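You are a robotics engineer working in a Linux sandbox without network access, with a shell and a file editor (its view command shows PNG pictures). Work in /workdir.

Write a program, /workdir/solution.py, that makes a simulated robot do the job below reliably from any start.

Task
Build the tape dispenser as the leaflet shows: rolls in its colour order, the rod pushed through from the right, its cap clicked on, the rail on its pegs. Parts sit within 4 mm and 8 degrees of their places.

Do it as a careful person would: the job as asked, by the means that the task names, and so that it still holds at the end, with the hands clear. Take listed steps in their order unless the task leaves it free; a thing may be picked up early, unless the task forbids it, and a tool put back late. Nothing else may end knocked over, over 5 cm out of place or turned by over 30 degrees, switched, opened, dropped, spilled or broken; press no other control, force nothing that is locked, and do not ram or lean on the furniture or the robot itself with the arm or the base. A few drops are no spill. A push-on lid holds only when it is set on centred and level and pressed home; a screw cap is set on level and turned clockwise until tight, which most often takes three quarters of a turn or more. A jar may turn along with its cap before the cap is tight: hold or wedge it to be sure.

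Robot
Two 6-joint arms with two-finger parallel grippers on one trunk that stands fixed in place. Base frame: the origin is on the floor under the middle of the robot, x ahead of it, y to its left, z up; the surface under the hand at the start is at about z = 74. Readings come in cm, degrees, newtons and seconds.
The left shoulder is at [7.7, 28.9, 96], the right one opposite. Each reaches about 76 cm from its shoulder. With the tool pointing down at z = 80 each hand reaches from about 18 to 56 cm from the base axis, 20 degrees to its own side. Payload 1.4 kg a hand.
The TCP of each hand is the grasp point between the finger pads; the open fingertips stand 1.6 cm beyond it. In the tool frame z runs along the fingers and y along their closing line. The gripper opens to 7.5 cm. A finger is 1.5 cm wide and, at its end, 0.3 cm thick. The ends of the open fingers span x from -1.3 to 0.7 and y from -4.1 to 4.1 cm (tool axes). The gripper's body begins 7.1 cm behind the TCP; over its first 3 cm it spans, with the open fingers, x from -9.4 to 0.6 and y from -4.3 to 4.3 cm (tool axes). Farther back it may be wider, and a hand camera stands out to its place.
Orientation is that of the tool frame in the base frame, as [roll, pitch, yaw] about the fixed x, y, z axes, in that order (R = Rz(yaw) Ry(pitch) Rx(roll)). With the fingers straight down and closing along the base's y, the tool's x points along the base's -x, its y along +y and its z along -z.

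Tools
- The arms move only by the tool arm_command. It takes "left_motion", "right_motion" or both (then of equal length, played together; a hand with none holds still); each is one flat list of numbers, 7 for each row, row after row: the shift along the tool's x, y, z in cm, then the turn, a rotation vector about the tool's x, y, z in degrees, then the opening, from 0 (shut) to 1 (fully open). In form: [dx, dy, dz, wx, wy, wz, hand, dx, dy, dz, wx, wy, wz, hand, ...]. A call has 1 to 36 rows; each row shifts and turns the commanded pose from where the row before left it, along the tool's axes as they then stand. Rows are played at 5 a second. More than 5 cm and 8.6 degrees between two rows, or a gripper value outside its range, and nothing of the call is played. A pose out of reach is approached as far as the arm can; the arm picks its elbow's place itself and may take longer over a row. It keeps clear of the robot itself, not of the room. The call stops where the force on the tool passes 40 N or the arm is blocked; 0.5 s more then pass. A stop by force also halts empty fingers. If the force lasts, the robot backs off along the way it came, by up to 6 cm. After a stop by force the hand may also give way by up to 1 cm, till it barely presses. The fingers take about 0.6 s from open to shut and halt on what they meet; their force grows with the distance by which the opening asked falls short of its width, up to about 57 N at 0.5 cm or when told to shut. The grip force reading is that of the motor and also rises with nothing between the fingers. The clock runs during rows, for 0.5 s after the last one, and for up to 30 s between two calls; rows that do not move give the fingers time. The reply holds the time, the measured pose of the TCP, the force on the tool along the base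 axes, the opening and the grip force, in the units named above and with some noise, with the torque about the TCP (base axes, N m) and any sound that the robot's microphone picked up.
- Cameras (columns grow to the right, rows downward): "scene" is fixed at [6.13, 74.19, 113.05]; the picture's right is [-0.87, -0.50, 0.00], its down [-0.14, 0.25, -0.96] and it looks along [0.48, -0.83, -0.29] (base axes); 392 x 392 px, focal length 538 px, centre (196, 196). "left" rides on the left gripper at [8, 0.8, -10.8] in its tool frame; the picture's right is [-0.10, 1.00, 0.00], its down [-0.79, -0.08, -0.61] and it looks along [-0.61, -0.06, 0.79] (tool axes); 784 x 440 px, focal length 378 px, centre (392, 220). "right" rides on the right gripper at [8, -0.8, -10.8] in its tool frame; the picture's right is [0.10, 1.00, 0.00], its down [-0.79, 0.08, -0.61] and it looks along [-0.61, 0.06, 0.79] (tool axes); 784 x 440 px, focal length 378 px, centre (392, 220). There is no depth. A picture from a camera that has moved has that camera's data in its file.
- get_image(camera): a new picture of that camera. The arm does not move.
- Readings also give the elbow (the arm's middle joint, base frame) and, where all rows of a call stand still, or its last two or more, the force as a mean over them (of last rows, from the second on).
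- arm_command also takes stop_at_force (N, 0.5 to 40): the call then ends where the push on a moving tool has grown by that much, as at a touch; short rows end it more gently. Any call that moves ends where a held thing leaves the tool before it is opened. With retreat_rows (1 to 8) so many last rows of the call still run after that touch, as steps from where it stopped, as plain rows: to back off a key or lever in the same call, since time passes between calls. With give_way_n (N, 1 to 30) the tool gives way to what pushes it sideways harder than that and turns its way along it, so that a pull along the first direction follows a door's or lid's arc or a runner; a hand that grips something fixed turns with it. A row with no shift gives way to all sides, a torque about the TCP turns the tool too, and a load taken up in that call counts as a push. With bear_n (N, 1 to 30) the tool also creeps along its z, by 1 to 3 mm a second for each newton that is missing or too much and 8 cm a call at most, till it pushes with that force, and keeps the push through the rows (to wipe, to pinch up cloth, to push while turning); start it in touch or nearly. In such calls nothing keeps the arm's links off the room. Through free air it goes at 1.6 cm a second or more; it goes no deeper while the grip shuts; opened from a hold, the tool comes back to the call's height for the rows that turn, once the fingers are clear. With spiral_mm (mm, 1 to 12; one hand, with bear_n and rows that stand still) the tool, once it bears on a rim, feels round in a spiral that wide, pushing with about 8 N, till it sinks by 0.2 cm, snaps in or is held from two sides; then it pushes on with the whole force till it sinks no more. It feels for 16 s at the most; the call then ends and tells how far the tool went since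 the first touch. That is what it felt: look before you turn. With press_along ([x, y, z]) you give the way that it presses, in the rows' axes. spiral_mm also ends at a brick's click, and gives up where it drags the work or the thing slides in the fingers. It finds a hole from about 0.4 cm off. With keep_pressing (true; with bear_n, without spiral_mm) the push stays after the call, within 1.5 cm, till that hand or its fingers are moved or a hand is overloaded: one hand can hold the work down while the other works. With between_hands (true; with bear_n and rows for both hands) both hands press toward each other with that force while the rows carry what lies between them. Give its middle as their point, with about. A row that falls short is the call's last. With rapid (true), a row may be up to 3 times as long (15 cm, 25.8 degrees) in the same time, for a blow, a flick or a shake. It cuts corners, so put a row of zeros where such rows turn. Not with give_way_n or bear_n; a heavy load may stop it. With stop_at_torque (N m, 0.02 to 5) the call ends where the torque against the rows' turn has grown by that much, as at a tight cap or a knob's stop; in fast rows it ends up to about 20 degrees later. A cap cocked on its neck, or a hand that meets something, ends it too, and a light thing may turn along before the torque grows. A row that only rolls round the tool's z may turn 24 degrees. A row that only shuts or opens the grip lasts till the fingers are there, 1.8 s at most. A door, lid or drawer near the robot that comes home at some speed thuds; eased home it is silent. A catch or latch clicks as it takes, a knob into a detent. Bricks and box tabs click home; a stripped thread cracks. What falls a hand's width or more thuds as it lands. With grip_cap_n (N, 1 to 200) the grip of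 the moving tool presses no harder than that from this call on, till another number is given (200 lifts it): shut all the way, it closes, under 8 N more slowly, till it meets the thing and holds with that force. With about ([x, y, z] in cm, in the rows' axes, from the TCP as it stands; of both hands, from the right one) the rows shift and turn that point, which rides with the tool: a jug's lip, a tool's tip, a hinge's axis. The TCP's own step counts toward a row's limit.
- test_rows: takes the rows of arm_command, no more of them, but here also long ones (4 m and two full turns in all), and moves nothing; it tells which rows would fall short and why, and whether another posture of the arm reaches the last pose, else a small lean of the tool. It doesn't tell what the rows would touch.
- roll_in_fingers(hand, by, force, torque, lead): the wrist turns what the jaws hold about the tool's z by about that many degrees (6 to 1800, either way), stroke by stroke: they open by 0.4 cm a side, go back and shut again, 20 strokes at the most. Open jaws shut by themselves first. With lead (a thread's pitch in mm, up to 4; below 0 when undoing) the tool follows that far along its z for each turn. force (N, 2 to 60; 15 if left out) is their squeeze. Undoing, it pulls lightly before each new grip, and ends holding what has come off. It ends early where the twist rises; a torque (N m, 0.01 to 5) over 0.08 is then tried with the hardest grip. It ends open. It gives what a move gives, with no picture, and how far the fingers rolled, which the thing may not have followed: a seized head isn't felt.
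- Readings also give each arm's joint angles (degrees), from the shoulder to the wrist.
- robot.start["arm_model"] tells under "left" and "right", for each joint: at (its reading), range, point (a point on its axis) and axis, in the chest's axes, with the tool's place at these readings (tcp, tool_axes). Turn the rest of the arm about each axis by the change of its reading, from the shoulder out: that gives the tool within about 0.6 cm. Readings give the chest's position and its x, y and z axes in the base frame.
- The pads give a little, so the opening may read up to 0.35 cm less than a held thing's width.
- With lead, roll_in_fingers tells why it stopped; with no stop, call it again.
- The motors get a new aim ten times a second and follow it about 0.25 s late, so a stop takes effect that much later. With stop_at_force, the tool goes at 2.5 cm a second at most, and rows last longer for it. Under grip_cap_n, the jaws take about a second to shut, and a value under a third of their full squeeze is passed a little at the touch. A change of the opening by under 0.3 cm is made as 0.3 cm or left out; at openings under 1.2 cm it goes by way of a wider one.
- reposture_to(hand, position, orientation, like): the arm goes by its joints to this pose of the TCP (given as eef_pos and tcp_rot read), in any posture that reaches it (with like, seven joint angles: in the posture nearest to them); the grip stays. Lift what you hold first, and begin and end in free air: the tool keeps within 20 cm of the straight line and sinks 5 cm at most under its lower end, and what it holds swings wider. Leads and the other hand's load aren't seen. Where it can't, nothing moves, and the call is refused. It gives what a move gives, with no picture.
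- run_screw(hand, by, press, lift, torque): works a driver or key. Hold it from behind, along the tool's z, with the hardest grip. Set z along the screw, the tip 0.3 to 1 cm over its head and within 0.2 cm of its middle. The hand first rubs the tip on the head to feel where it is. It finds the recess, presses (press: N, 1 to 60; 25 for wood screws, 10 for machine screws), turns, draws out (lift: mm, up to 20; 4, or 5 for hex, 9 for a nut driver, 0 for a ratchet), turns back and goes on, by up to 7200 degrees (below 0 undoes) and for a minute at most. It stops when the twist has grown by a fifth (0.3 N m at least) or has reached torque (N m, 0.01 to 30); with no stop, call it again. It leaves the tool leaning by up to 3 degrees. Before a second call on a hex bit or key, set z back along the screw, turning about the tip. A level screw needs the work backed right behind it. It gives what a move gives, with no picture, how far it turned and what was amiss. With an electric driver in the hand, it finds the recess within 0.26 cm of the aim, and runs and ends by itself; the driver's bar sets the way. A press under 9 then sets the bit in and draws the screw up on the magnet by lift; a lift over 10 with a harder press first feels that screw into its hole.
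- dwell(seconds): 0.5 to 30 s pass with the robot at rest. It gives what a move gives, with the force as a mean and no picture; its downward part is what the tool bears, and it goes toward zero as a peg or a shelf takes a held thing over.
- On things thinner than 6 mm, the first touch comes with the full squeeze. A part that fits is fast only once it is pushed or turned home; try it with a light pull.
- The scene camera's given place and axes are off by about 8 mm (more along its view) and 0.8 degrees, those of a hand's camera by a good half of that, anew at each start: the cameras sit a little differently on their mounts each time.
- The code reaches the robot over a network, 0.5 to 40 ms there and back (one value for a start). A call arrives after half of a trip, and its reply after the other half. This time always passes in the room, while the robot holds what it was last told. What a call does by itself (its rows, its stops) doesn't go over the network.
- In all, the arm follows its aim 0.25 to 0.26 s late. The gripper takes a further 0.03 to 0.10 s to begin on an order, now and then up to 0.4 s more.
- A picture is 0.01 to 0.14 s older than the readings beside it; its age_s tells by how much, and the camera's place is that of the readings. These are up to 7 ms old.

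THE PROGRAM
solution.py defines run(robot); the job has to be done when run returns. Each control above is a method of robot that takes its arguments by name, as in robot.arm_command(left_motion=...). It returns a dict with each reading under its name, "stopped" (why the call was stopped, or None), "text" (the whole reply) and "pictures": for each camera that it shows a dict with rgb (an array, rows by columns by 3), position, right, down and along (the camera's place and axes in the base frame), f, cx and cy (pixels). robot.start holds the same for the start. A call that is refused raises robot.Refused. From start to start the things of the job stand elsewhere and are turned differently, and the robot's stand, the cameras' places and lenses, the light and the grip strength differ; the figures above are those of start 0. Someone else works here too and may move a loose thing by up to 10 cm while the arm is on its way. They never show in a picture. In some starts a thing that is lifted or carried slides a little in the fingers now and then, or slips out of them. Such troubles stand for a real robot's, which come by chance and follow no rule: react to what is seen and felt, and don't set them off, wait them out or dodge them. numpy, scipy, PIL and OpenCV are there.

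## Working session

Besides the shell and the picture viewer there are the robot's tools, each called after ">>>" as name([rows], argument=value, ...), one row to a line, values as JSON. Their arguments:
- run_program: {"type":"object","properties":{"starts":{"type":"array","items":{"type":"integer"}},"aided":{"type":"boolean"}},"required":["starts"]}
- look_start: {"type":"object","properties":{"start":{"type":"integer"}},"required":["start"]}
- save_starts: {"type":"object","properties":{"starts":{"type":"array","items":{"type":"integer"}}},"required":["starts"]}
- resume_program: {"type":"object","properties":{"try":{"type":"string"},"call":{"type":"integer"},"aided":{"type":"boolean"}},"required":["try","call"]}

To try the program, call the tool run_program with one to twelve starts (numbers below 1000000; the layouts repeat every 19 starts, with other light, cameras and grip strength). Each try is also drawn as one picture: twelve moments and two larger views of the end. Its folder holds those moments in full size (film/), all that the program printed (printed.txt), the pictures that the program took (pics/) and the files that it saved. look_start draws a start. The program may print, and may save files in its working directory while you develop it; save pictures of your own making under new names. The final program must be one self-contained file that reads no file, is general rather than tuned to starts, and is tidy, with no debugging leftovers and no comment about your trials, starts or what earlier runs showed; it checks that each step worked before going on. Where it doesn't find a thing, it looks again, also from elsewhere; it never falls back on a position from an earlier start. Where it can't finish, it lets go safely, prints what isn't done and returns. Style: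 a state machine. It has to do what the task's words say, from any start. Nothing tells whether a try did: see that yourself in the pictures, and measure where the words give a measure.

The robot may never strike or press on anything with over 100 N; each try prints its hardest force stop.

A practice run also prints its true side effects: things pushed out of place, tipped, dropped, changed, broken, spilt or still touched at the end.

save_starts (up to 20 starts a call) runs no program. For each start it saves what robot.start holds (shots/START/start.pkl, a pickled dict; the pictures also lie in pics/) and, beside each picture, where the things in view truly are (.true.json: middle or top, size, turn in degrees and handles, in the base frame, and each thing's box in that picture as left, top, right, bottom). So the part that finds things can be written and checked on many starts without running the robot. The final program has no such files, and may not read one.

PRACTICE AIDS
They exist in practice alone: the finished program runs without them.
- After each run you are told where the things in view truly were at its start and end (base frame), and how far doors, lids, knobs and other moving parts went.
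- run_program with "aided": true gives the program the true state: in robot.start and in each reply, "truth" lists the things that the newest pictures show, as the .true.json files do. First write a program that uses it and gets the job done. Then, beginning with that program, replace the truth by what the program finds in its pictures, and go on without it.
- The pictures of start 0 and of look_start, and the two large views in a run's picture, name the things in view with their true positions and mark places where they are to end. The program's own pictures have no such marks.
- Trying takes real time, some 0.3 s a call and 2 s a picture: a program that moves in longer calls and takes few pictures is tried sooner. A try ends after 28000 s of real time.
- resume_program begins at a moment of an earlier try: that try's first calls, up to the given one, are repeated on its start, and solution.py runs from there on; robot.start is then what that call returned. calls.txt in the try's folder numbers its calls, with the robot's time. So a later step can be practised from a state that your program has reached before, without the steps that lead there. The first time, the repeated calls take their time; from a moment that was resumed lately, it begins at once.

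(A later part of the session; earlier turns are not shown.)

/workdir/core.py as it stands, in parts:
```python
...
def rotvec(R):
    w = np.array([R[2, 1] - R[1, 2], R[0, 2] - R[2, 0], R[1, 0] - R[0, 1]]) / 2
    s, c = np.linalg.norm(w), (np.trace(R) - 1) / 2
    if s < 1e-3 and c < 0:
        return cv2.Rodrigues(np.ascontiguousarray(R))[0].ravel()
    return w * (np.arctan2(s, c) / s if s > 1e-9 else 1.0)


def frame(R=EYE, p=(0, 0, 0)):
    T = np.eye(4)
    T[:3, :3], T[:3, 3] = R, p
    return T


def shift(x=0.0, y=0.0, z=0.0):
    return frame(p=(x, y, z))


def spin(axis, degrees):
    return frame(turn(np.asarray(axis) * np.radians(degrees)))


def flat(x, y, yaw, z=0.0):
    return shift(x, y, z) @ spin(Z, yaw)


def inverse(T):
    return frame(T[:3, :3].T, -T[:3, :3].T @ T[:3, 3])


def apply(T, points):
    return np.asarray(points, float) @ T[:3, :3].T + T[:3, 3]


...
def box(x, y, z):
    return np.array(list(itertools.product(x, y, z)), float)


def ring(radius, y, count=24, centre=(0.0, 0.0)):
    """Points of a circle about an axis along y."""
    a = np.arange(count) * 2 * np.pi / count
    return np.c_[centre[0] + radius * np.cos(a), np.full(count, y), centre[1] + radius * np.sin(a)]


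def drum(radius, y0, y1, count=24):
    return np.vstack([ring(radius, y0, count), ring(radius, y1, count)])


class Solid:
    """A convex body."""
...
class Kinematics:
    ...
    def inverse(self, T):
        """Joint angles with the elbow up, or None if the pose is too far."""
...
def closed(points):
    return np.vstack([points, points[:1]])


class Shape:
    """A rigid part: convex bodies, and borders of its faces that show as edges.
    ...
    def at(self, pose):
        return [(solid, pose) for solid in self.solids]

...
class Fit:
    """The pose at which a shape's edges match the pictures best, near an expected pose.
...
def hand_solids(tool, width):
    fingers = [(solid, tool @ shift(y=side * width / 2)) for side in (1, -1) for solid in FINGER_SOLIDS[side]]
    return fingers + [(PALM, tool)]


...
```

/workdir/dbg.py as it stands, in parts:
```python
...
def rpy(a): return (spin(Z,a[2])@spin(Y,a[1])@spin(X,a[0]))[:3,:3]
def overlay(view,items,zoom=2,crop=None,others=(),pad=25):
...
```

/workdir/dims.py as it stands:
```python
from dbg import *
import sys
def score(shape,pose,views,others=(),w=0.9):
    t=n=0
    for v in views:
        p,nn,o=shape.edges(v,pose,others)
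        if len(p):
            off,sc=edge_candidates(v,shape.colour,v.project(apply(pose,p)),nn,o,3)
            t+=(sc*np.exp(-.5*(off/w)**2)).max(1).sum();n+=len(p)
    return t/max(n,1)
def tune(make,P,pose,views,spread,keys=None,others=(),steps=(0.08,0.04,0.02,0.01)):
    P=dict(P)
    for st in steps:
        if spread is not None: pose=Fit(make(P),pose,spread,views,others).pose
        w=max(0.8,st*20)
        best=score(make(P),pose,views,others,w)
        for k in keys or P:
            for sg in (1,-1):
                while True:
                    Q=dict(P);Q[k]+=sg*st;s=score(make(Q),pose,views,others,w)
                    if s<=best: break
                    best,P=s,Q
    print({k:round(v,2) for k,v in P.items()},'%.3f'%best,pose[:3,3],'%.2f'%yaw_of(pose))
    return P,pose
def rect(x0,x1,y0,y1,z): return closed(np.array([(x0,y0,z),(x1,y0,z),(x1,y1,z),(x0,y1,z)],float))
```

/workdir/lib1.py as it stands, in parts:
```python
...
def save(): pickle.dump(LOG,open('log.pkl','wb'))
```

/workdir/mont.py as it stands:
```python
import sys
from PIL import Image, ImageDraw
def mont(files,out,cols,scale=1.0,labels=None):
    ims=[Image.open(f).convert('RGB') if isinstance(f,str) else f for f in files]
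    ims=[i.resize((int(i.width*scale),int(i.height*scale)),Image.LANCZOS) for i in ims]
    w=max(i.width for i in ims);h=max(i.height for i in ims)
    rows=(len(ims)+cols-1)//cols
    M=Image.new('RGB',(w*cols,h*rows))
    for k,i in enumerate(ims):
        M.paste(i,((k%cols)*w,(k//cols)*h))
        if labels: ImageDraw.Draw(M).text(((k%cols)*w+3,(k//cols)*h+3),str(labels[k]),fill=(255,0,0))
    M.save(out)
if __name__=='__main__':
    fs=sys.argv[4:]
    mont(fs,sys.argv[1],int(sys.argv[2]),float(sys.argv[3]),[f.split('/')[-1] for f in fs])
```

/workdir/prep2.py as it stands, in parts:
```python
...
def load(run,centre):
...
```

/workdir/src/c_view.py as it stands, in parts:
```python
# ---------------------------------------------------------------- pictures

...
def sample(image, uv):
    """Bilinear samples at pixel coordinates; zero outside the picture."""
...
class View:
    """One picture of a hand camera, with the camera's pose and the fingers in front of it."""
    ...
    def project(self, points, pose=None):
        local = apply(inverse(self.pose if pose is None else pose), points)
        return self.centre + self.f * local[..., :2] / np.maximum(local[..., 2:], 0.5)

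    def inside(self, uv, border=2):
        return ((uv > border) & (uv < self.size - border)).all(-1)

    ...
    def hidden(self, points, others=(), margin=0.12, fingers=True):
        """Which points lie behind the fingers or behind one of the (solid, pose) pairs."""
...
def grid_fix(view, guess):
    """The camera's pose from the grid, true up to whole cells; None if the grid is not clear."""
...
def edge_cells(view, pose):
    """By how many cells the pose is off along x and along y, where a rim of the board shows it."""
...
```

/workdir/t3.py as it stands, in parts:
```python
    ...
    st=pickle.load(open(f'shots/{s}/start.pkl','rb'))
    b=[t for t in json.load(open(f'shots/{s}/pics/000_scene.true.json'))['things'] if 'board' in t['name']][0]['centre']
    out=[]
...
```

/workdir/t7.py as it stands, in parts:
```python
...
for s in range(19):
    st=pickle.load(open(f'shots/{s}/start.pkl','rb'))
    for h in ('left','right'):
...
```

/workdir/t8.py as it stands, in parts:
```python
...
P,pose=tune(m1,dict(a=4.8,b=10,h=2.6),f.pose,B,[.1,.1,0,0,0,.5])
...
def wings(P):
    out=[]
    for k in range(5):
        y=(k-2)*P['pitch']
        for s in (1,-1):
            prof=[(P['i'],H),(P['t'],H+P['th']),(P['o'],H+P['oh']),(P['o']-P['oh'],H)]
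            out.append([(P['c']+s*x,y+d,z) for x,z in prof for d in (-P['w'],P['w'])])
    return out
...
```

View /workdir/v/a.png

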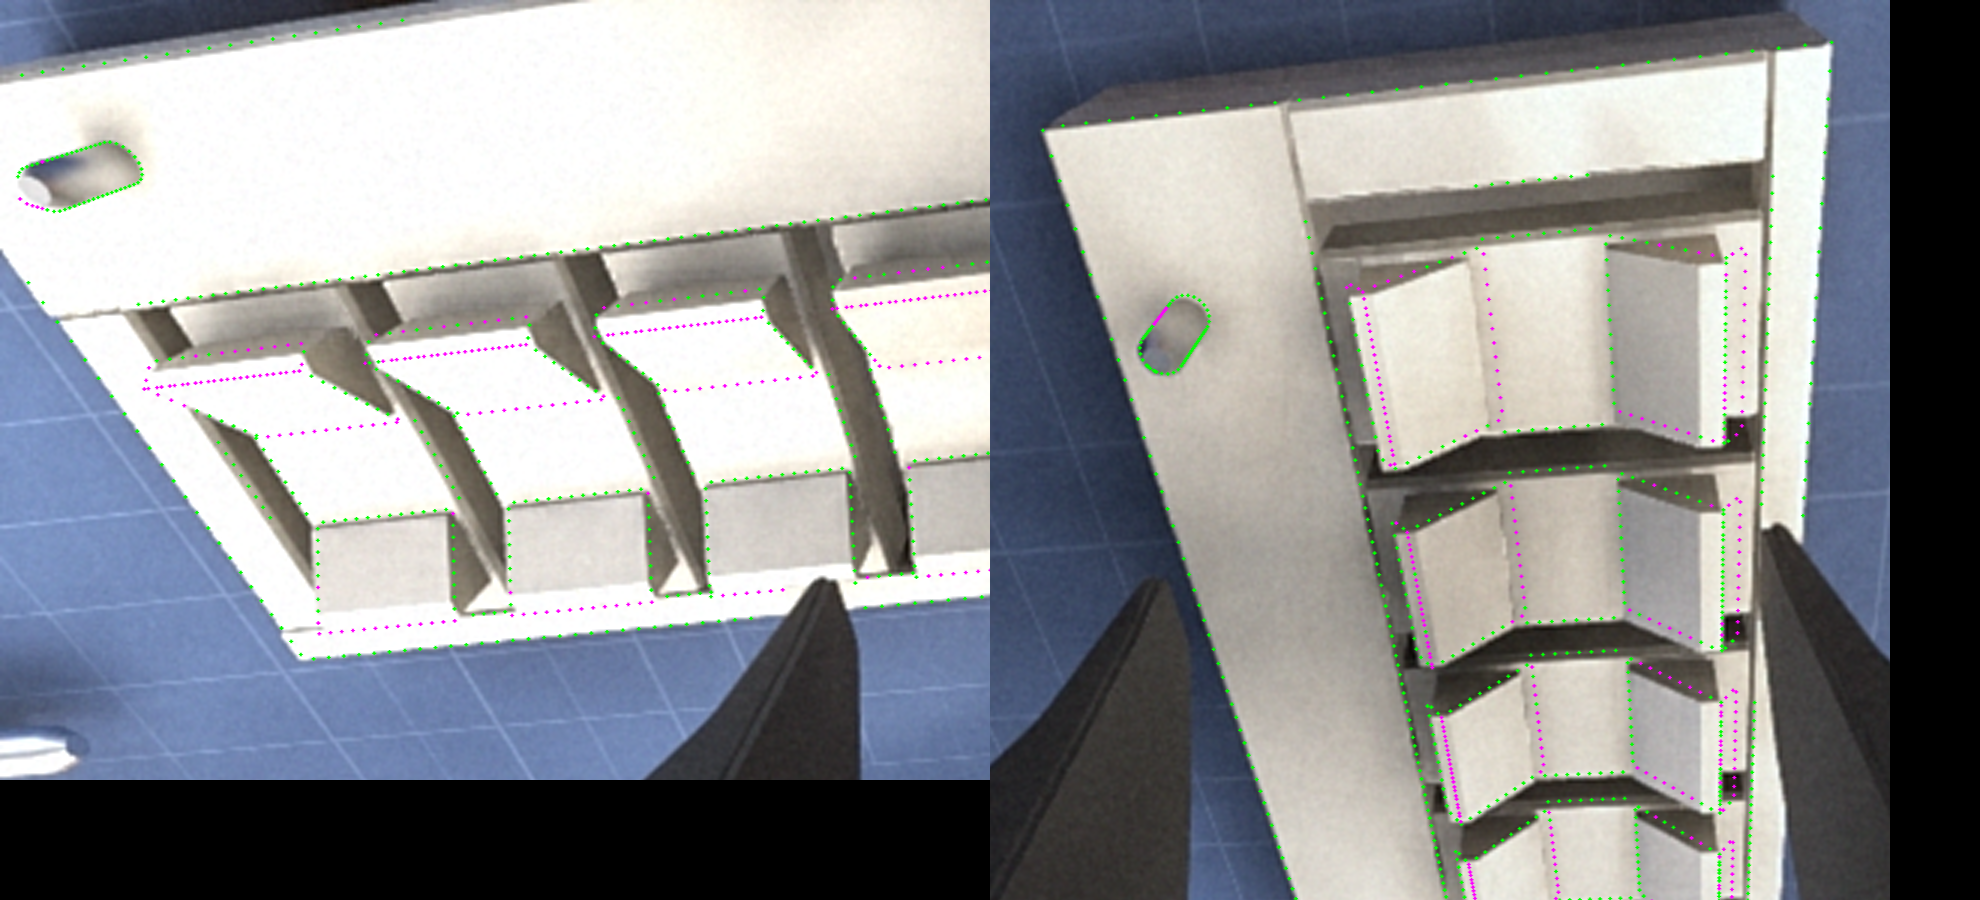

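```bash
cd /workdir && cat > t9.py <<'E'
from dims import *
V=pickle.load(open('v/V11.pkl','rb'));B=V[:12];pose=pickle.load(open('v/base11.pkl','rb'));H=2.58
exec(open('t8.py').read().split("H=P['h']")[1].split("P2,_")[0])
P2,_=tune(m2,dict(pitch=3.4,w=1.2,c=1.2,i=0.9,t=2.2,th=1.25,o=2.45,oh=1.0),pose,B,None,steps=(.03,.015),keys=['pitch','w','i','t','th','o','oh'])
def m3(P):
    b=[]
    for k in range(6):
        y=(k-2.5)*P['p']
        b+=[([(0.4,y+P['s'],H),(2.0,y+P['s'],H)],Z),([(2.0,y-P['s'],H),(0.4,y-P['s'],H)],Z)]
    return Shape('white',[box((-4.8,4.8),(-10,10),(0,H))]+wings(P2),borders=b,spacing=0.1)
P3,_=tune(m3,dict(s=0.36,p=3.4),pose,B,None,steps=(.02,.01,.005))
th=json.load(open('shots/11/pics/000_scene.true.json'))['things']
def tp(n): return [(np.array(t['centre'])-[33.3,4.5,74.8],t['yaw']) for t in th if n in t['name']]
for n in('divider','washi','rod','cap','rail'): print(n,sorted([(tuple(c.round(1)),y) for c,y in tp(n)],key=lambda a:a[0][1]))
def prof(P):
    a=np.radians(np.arange(0,91,15));r=P['r'];w=P['w']
    return np.array([(-w,0),(w,0)]+[(w-r+r*np.cos(t),P['h']-r+r*np.sin(t)) for t in a]+[(-w+r-r*np.sin(t),P['h']-r+r*np.cos(t)) for t in a])
def md(P):
    pr=prof(P);body=np.vstack([np.c_[pr[:,0],np.full(len(pr),s*P['t']),pr[:,1]] for s in(1,-1)])
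    return Shape('wood',[body],outlined=(0,),borders=[(closed(ring(P['hr'],s*P['t'],24,(0,P['hz']))[::s]),s*Y) for s in(1,-1)],spacing=0.12)
D=sorted(tp('divider'),key=lambda a:a[0][1]);Pd=dict(w=2.8,h=7.4,r=1.2,t=0.25,hr=0.55,hz=3.6)
poses=[flat(c[0],c[1],0) for c,y in D];DV=[V[i] for i in(0,1,2,3,9,10,12,13,14,15,16)]
for k in range(6):
    oth=[x for j in range(6) if j!=k for x in md(Pd).at(poses[j])]
    f=Fit(md(Pd),poses[k],[.2,.2,.05,2,.5,2],DV,oth);poses[k]=f.pose;print(f.pose[:3,3],np.degrees(rotvec(f.pose[:3,:3])),'%.2f'%f.support,f.count)
oth=[x for j in range(1,6) for x in md(Pd).at(poses[j])]
Pd,poses[0]=tune(md,Pd,poses[0],DV,[.1,.1,0,1,0,1],others=oth)
ims=[overlay(V[10],[(md(Pd),poses[0])],4,True,oth),overlay(V[13],[(md(Pd),p) for p in poses[:3]],3,True),overlay(V[15],[(md(Pd),p) for p in poses[:2]],4,True)]
# cap
def mc(P): return Shape('red',[drum(P['r'],-P['l'],P['l'],32)],outlined=(0,),borders=[(closed(ring(P['b'],-P['l'])[::-1]),-Y)],spacing=0.1)
c=tp('cap')[0][0];CV=[V[i] for i in(8,14,15,16,17)]
Pc,pc=tune(mc,dict(r=1.2,l=1.1,b=0.5),shift(*c),CV,[.2,.2,.2,3,0,3])
ims+=[overlay(v,[(mc(Pc),pc)],6,True,pad=15) for v in CV[1:4]]
mont(ims,'v/a.png',3)
E
time python3 t9.py
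```

```text
{'pitch': 3.44, 'w': 1.27, 'c': 1.2, 'i': 0.9, 't': 2.3, 'th': 1.21, 'o': 2.46, 'oh': 0.98} 0.416 [5.3  1.46 0.  ] -0.04
{'s': 0.35, 'p': 3.42} 0.670 [5.3  1.46 0.  ] -0.04
divider [((np.float64(8.0), np.float64(18.5), np.float64(3.7)), -90.0), ((np.float64(8.0), np.float64(22.5), np.float64(3.7)), -90.0), ((np.float64(8.0), np.float64(26.5), np.float64(3.7)), -90.0), ((np.float64(8.0), np.float64(30.5), np.float64(3.7)), -90.0), ((np.float64(8.0), np.float64(34.5), np.float64(3.7)), -90.0), ((np.float64(8.0), np.float64(38.5), np.float64(3.7)), -90.0)]
washi [((np.float64(-5.6), np.float64(-38.4), np.float64(2.4)), -180.0), ((np.float64(-5.6), np.float64(-32.8), np.float64(2.4)), -180.0), ((np.float64(-5.6), np.float64(-27.2), np.float64(2.4)), -180.0), ((np.float64(-5.5), np.float64(-21.6), np.float64(2.4)), -180.0), ((np.float64(-5.5), np.float64(-16.0), np.float64(2.4)), -180.0)]
rod [((np.float64(12.4), np.float64(-26.7), np.float64(1.4)), -91.0)]
cap [((np.float64(-5.0), np.float64(22.5), np.float64(1.4)), -90.0)]
rail [((np.float64(-10.3), np.float64(13.0), np.float64(1.5)), -81.0)]
[ 8.   18.51 -0.  ] [ 0.32 -0.37  0.27] 0.71 2399
[ 7.99 22.48 -0.02] [ 0.08 -0.38  0.33] 0.80 1541
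[ 7.99 26.5   0.  ] [ 0.42 -0.33  0.28] 0.84 770
[ 8.02 30.55 -0.04] [ 0.83 -0.59  0.29] 0.91 537
[ 8.01 34.54 -0.02] [ 0.91 -0.69  0.67] 0.71 590
[ 8.03 38.6   0.02] [ 1.47 -0.99  1.01] 0.69 553
{'w': 2.79, 'h': 7.39, 'r': 1.41, 't': 0.25, 'hr': 0.61, 'hz': 3.69} 0.481 [ 8.   18.51 -0.  ] 0.25
{'r': 1.2, 'l': 1.06, 'b': 0.51} 0.800 [-5.02 22.43  1.4 ] -0.43
real	0m5.578s
user	0m6.264s
sys	0m0.560s
```

View /workdir/v/a.png

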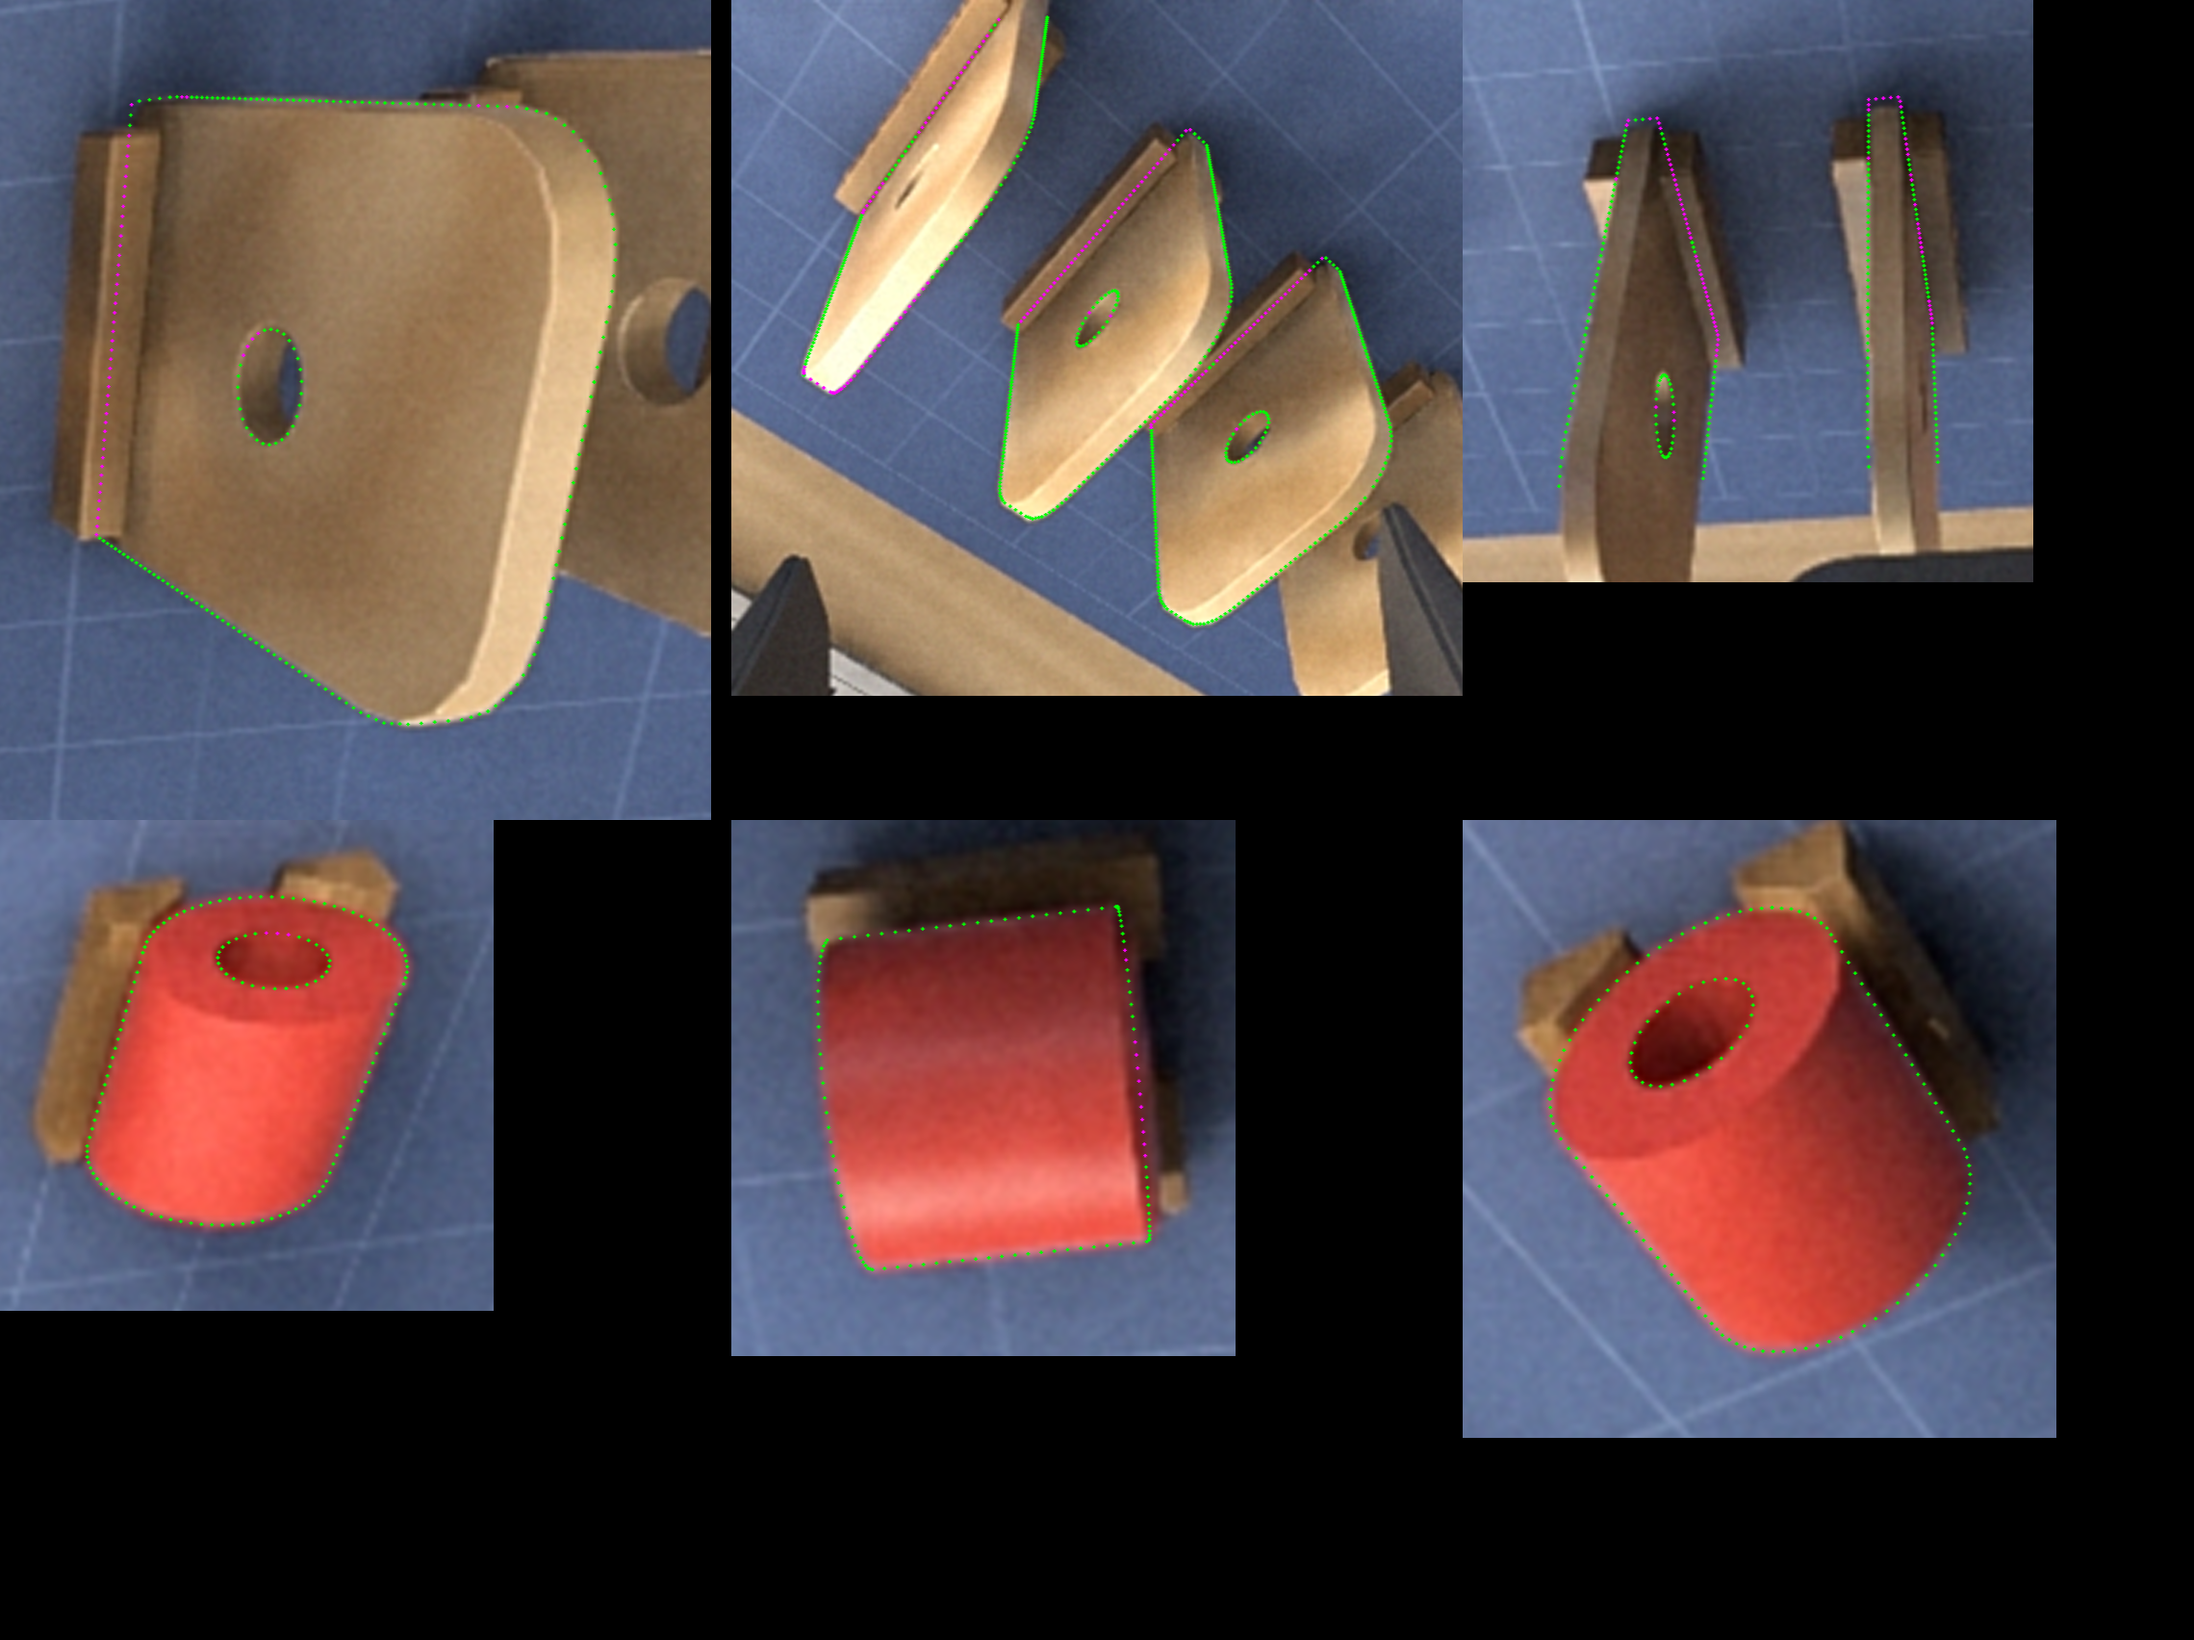

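```bash
cd /workdir && cat > t10.py <<'E'
from dims import *
V=pickle.load(open('v/V11.pkl','rb'))
def mr(P): return Shape('thing',[drum(P['r'],-P['l'],P['l'],40)],outlined=(0,),borders=[(closed(ring(P['b'],s*P['l'],32)[::s]),s*Y) for s in(1,-1)],spacing=0.15)
Pr=dict(r=2.2,l=1.25,b=1.5);RV=[V[i] for i in(4,19,20,7)]
poses=[shift(-5.5,-16-5.6*k,2.4) for k in range(5)]
for k in range(5):
    oth=[x for j in range(5) if j!=k for x in mr(Pr).at(poses[j])]
    f=Fit(mr(Pr),poses[k],[.2,.2,.1,1,0,2],RV,oth);poses[k]=f.pose;print(f.pose[:3,3],np.degrees(rotvec(f.pose[:3,:3])),'%.2f'%f.support,f.count)
oth=[x for j in range(1,5) for x in mr(Pr).at(poses[j])]
Pr,poses[0]=tune(mr,Pr,poses[0],RV,[.1,.1,.1,1,0,1],others=oth)
ims=[overlay(V[19],[(mr(Pr),p) for p in poses],3,True,pad=10)]
def mh(P): return Shape('red',[drum(P['r'],-10.7,P['h'],32)],outlined=(0,),spacing=0.1)
def ms(P): return Shape('white',[np.vstack([drum(P['r'],-8.6,P['t'],24),ring(P['r2'],P['e'])])],outlined=(0,),spacing=0.1)
OV=[V[i] for i in(0,1,2,3,7,21,22,23,24,26,30)]
f=Fit(ms(dict(r=0.42,t=9.9,r2=0.15,e=10.7)),flat(12.4,-26.7,-1,1.4),[.2,.2,.1,.5,0,1],OV);print(f.pose[:3,3],f.support)
Ps,pr=tune(ms,dict(r=0.42,t=9.9,r2=0.15,e=10.7),f.pose,OV,[.1,0,.1,.5,0,.5])
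f=Fit(mh(dict(r=1.2,h=-8.6)),pr,[0,.3,0,0,0,0],OV);print(f.pose[:3,3],f.support)
Ph,ph=tune(mh,dict(r=1.2,h=-8.6),f.pose,OV,[0,.1,0,0,0,0])
ims+=[overlay(V[21],[(ms(Ps),pr),(mh(Ph),ph)],3,True,pad=15)]
def ml(P): return Shape('wood',[box((-P['w'],P['w']),(-P['l'],P['l']),(0,P['h']))],outlined=(0,),spacing=0.15)
def mb(P): return Shape('white',[box((P['x0'],P['x1']),(-P['l'],P['l']),(P['h0'],P['h1']))],outlined=(0,),spacing=0.15)
LV=[V[i] for i in(5,6,7,11,14,15,16,17,18,25,27)]
f=Fit(ml(dict(w=0.7,l=9,h=2.4)),flat(-10.3,13,9),[.2,.2,0,0,0,1],LV)
Pl,pl=tune(ml,dict(w=0.7,l=9,h=2.4),f.pose,LV,[.1,.1,0,0,0,.5])
Pb,_=tune(mb,dict(x0=-0.15,x1=0.15,l=8.8,h0=Pl['h'],h1=3.0),pl,LV,None)
ims+=[overlay(V[17],[(ml(Pl),pl),(mb(Pb),pl)],3,True,pad=15),overlay(V[7],[(ml(Pl),pl),(mb(Pb),pl)],4,(90,90,260,230)),overlay(V[7],[],4,(90,90,260,230)),overlay(V[18],[],4,(80,130,180,260)),overlay(V[16],[],5,(470,0,570,80))]
M=Image.new('RGB',(2000,1500));y=0
for i in ims[:3]: M.paste(i,(0,y));y+=i.height
M.paste(ims[3],(0,y));M.paste(ims[4],(700,y));M.paste(ims[5],(1400,y));M.paste(ims[6],(1400,y-420))
M.save('v/a.png')
E
time python3 t10.py
```

```text
[ -5.53 -16.02   2.39] [ 0.15  0.   -0.55] 0.95 561
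[ -5.53 -21.61   2.42] [-0.09 -0.    0.05] 0.95 459
[ -5.53 -27.21   2.41] [0.3  0.   0.41] 0.99 426
[ -5.52 -32.83   2.4 ] [ 0.2  -0.    0.36] 0.63 439
[ -5.54 -38.42   2.4 ] [-0.22 -0.    0.14] 0.90 411
{'r': 2.21, 'l': 1.25, 'b': 1.67} 0.665 [ -5.51 -16.02   2.41] -0.30
[ 12.5  -26.62   1.54] 0.9294360791260703
{'r': 0.38, 't': 10.22, 'r2': -0.12, 'e': 10.59} 0.652 [ 12.49 -26.62   1.59] 0.00
[ 12.49 -26.63   1.59] 0.5674740484429066
{'r': 1.29, 'h': -8.76} 0.333 [ 12.49 -26.57   1.59] 0.00
{'w': 0.7, 'l': 8.96, 'h': 2.57} 0.651 [-10.32  12.98   0.  ] 9.01
{'x0': -0.15, 'x1': 0.15, 'l': 8.76, 'h0': 2.57, 'h1': 2.96} 0.617 [-10.32  12.98   0.  ] 9.01
real	0m4.585s
user	0m5.954s
sys	0m0.570s
```

View /workdir/v/a.png

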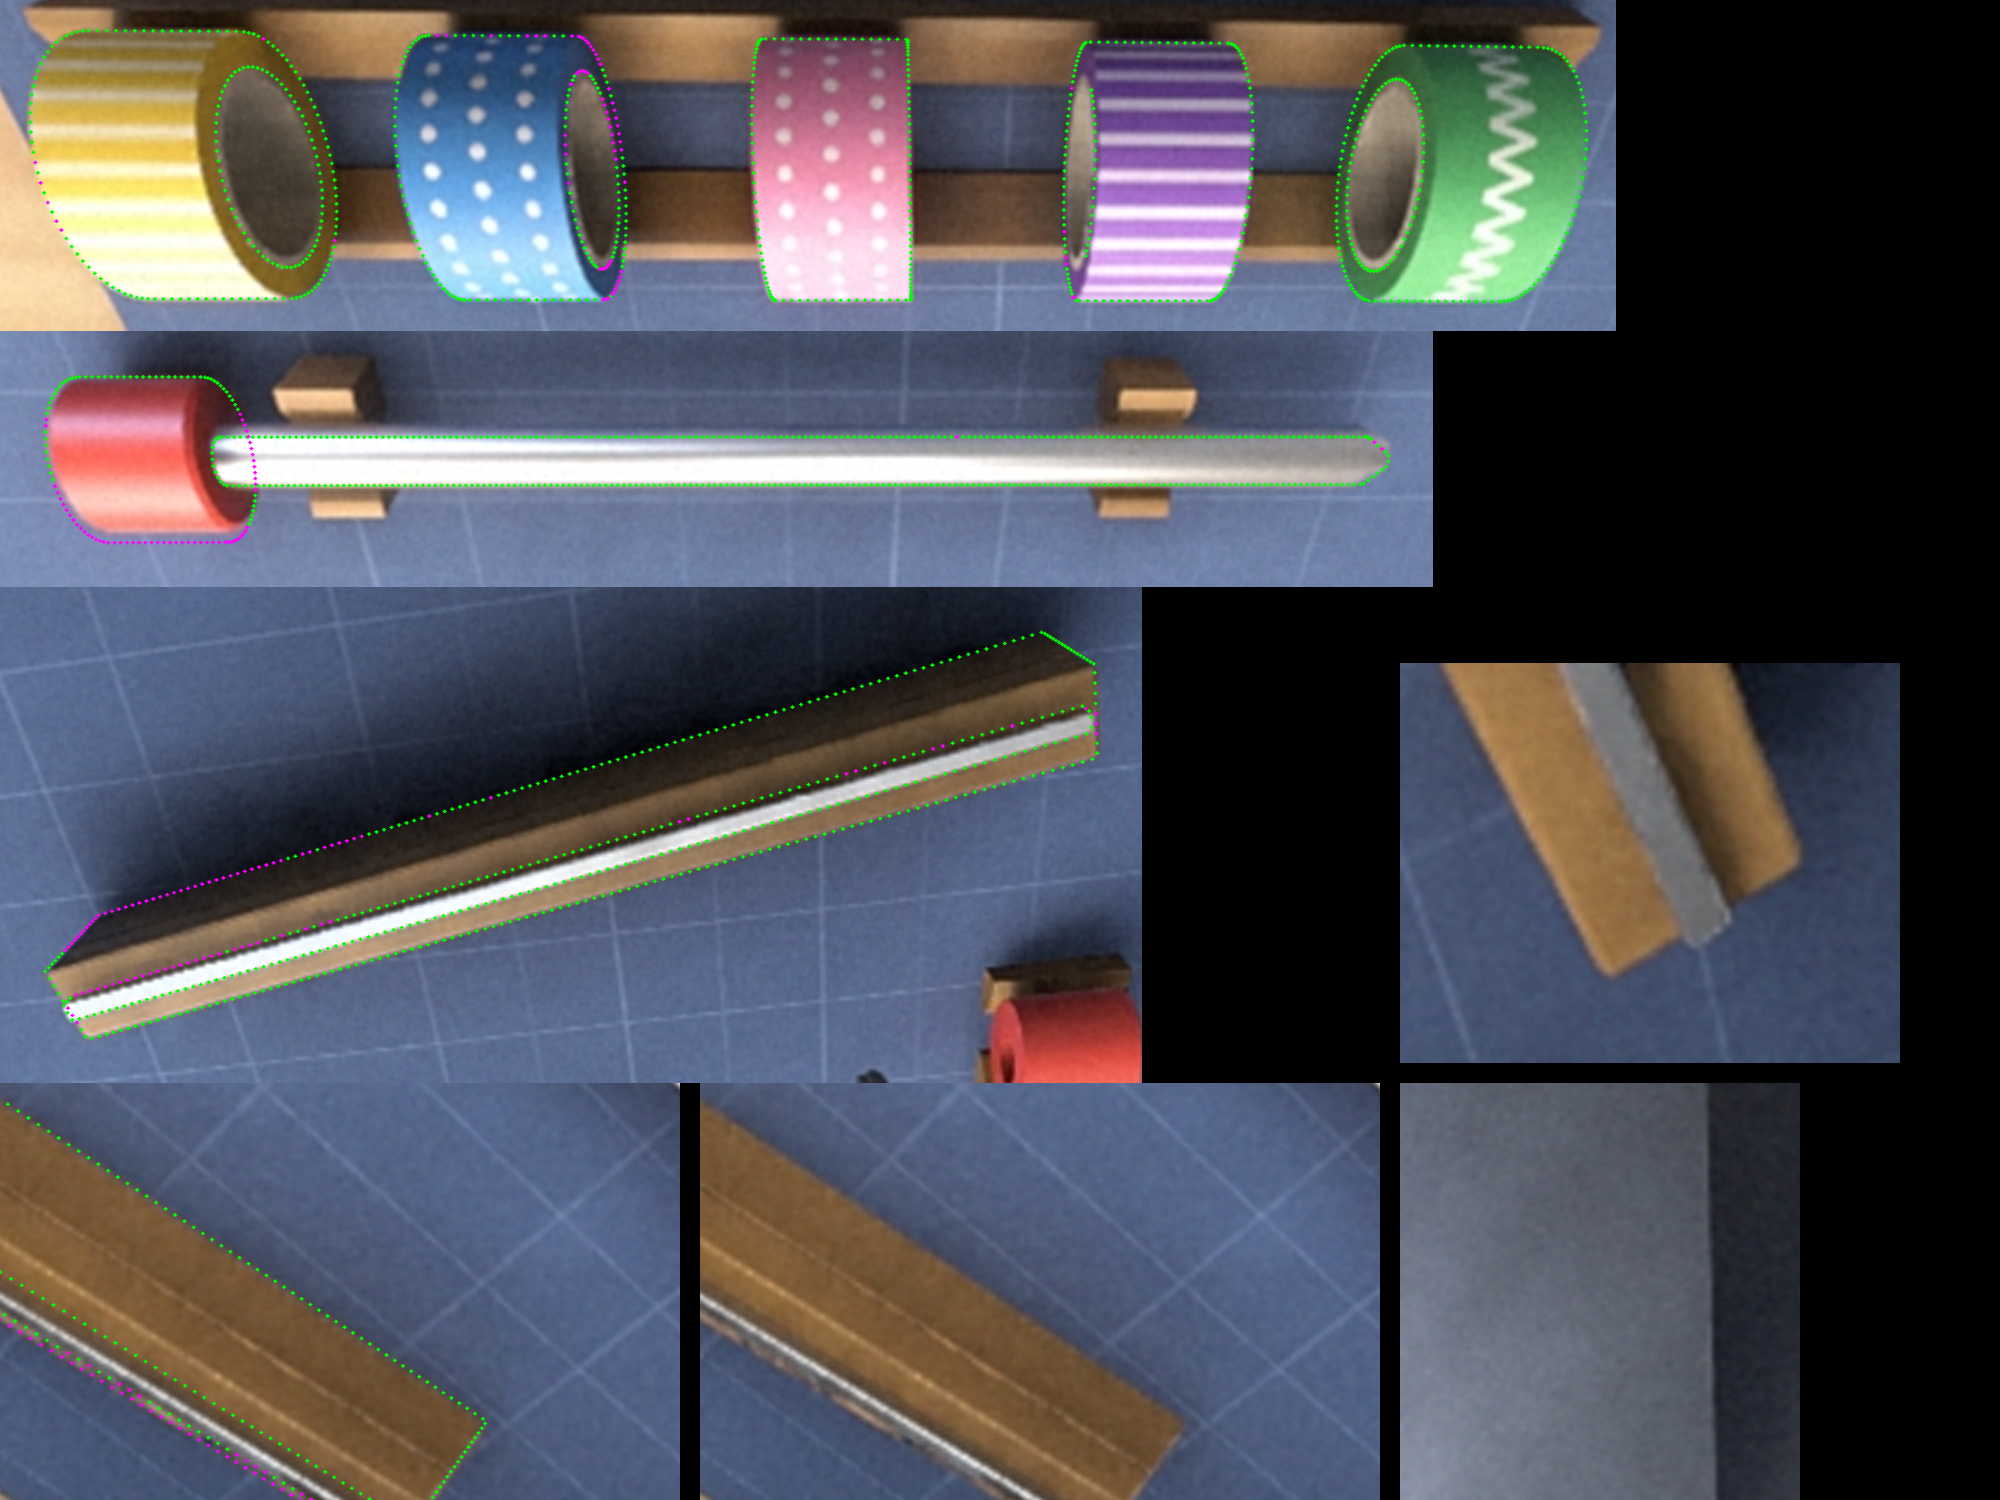

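```bash
cd /workdir && python3 - <<'E'
from dbg import *
L=[l for l in pickle.load(open('runs/007_start18/log.pkl','rb'))]
P=[(i,l) for i,l in enumerate(L) if l['kind']=='pic']
print([(i,l['tag'],l['hand']) for i,l in P])
ims=[]
last={}
for l in L:
    if l['kind']=='move': last=l['r']
    elif l['tag'].startswith('oth'):
        v=View(l['pic']);v.pose=v.given
        tool=frame(rpy(last['left_tcp_rot']),last['left_eef_pos'])
        im=v.raw.astype(np.uint8).copy()
        sol=hand_solids(tool,last['left_gripper_width'])+[(Solid(apply(spin(X,90),drum(3.6,-20,-10.5))+[-3.5,0,0]),tool),(Solid(box((6.5,10),(-2.5,3.5),(-13.5,-9.8))),tool)]
        for s,T in sol:
            uv=v.project(apply(T,s.points));h=cv2.convexHull(uv.astype(np.float32)).astype(np.int32);cv2.polylines(im,[h],True,(0,255,0),1)
        ims.append(Image.fromarray(im))
print(len(ims));mont(ims[:8],'v/a.png',2,1)
E
```

```text
[(4, 'own', 'left'), (6, 'oth', 'right'), (8, 'oth2', 'right'), (12, 'own', 'left'), (14, 'oth', 'right'), (16, 'oth2', 'right'), (20, 'own', 'left'), (22, 'oth', 'right'), (24, 'oth2', 'right'), (28, 'own', 'left'), (30, 'oth', 'right'), (32, 'oth2', 'right'), (36, 'own', 'left'), (38, 'oth', 'right'), (40, 'oth2', 'right'), (44, 'own', 'left'), (46, 'oth', 'right'), (48, 'oth2', 'right'), (52, 'own', 'left'), (54, 'oth', 'right'), (56, 'oth2', 'right'), (60, 'own', 'left'), (62, 'oth', 'right'), (64, 'oth2', 'right'), (68, 'fing', 'left'), (70, 'fing', 'right'), (72, 'fing', 'left'), (74, 'fing', 'right'), (76, 'fing', 'left'), (78, 'fing', 'right'), (80, 'fing', 'left'), (82, 'fing', 'right'), (84, 'fing', 'left'), (86, 'fing', 'right')]
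16
```

View /workdir/v/a.png

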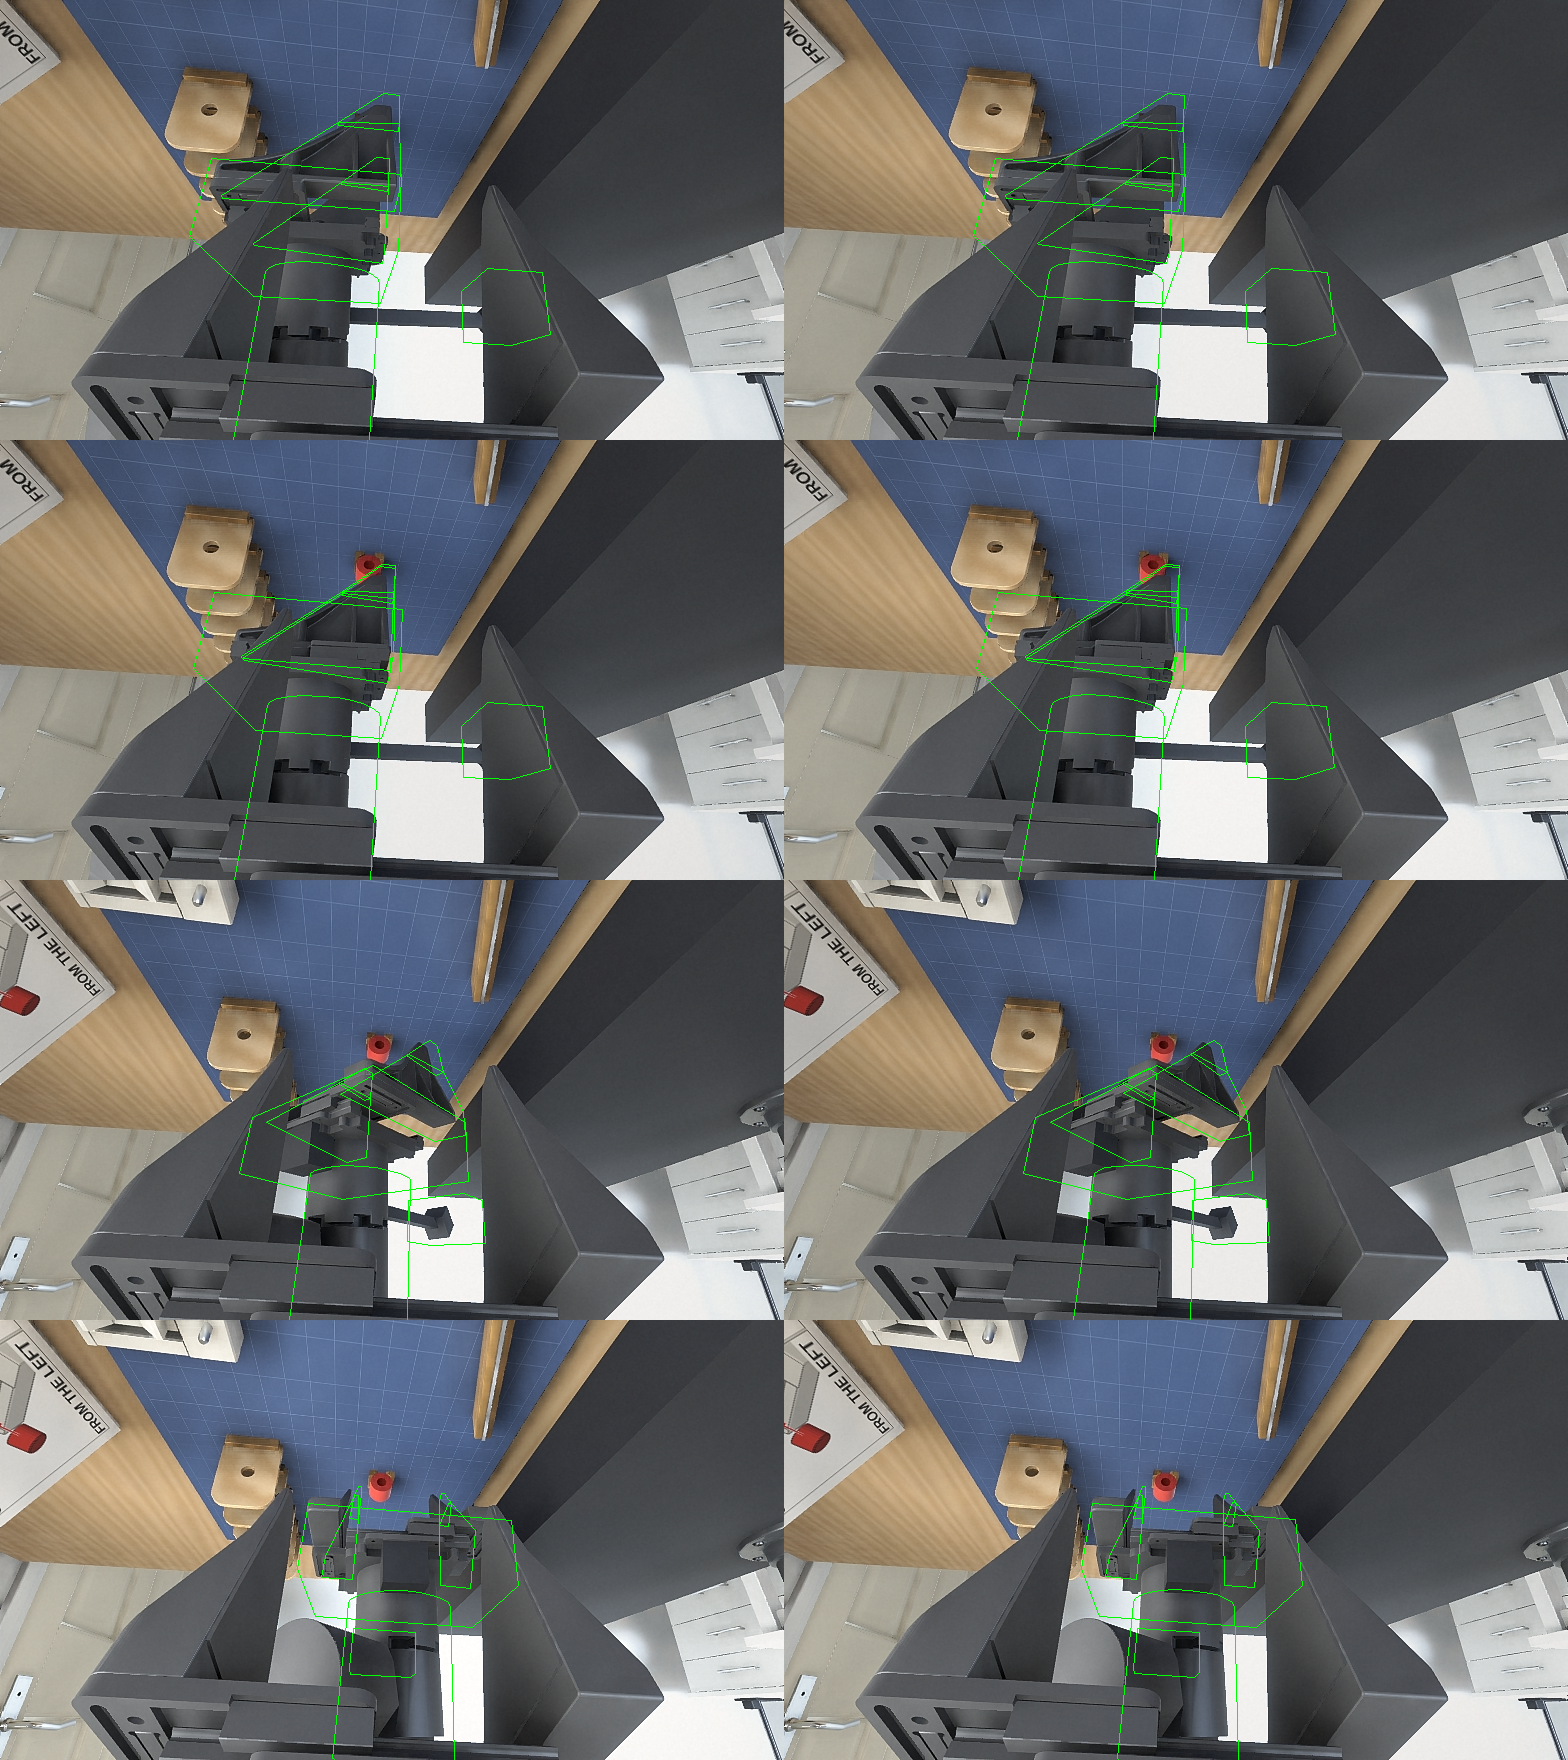

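```bash
cd /workdir && cat > t11.py <<'E'
from dbg import *
ims=[]
for s in range(19):
    st=pickle.load(open(f'shots/{s}/start.pkl','rb'))
    b=[t for t in json.load(open(f'shots/{s}/pics/000_scene.true.json'))['things'] if 'board' in t['name']][0]['centre']
    xs,ys=np.meshgrid(np.arange(40,-20,-.2),np.arange(55,-55,-.2),indexing='ij');P=np.stack([xs,ys,np.full_like(xs,-0.8)],-1)
    acc=np.zeros(P.shape);n=np.zeros(P.shape[:2])
    for h in ('left','right'):
        v=View(st['pictures'][h]);g=shift(-b[0],-b[1],-74.8)@v.given
        T=grid_fix(v,g);v.pose=g if T is None else T
        if T is not None:
            c=edge_cells(v,T);v.pose=shift(2*(c[0] or 0),2*(c[1] or 0))@T
        tool=v.pose@inverse(v.given)@frame(rpy(st[h+'_tcp_rot']),st[h+'_eef_pos']);v.fingers=hand_solids(tool,7.5)
        uv=v.project(P);ok=v.inside(uv)&~v.hidden(P.reshape(-1,3),margin=.4).reshape(n.shape)&(n==0)
        acc+=sample(v.raw,uv)*ok[...,None];n+=ok
    im=acc.astype(np.uint8)
    for x in (17,25,30): cv2.line(im,(0,int((40-x)*5)),(550,int((40-x)*5)),(255,0,0),1)
    for y in (-20,0,20): cv2.line(im,(int((55-y)*5),0),(int((55-y)*5),120),(255,0,0),1)
    ims.append(Image.fromarray(im))
mont(ims,'v/a.png',4,0.9,list(range(19)))
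E
python3 t11.py
```

```text
(no output)
```

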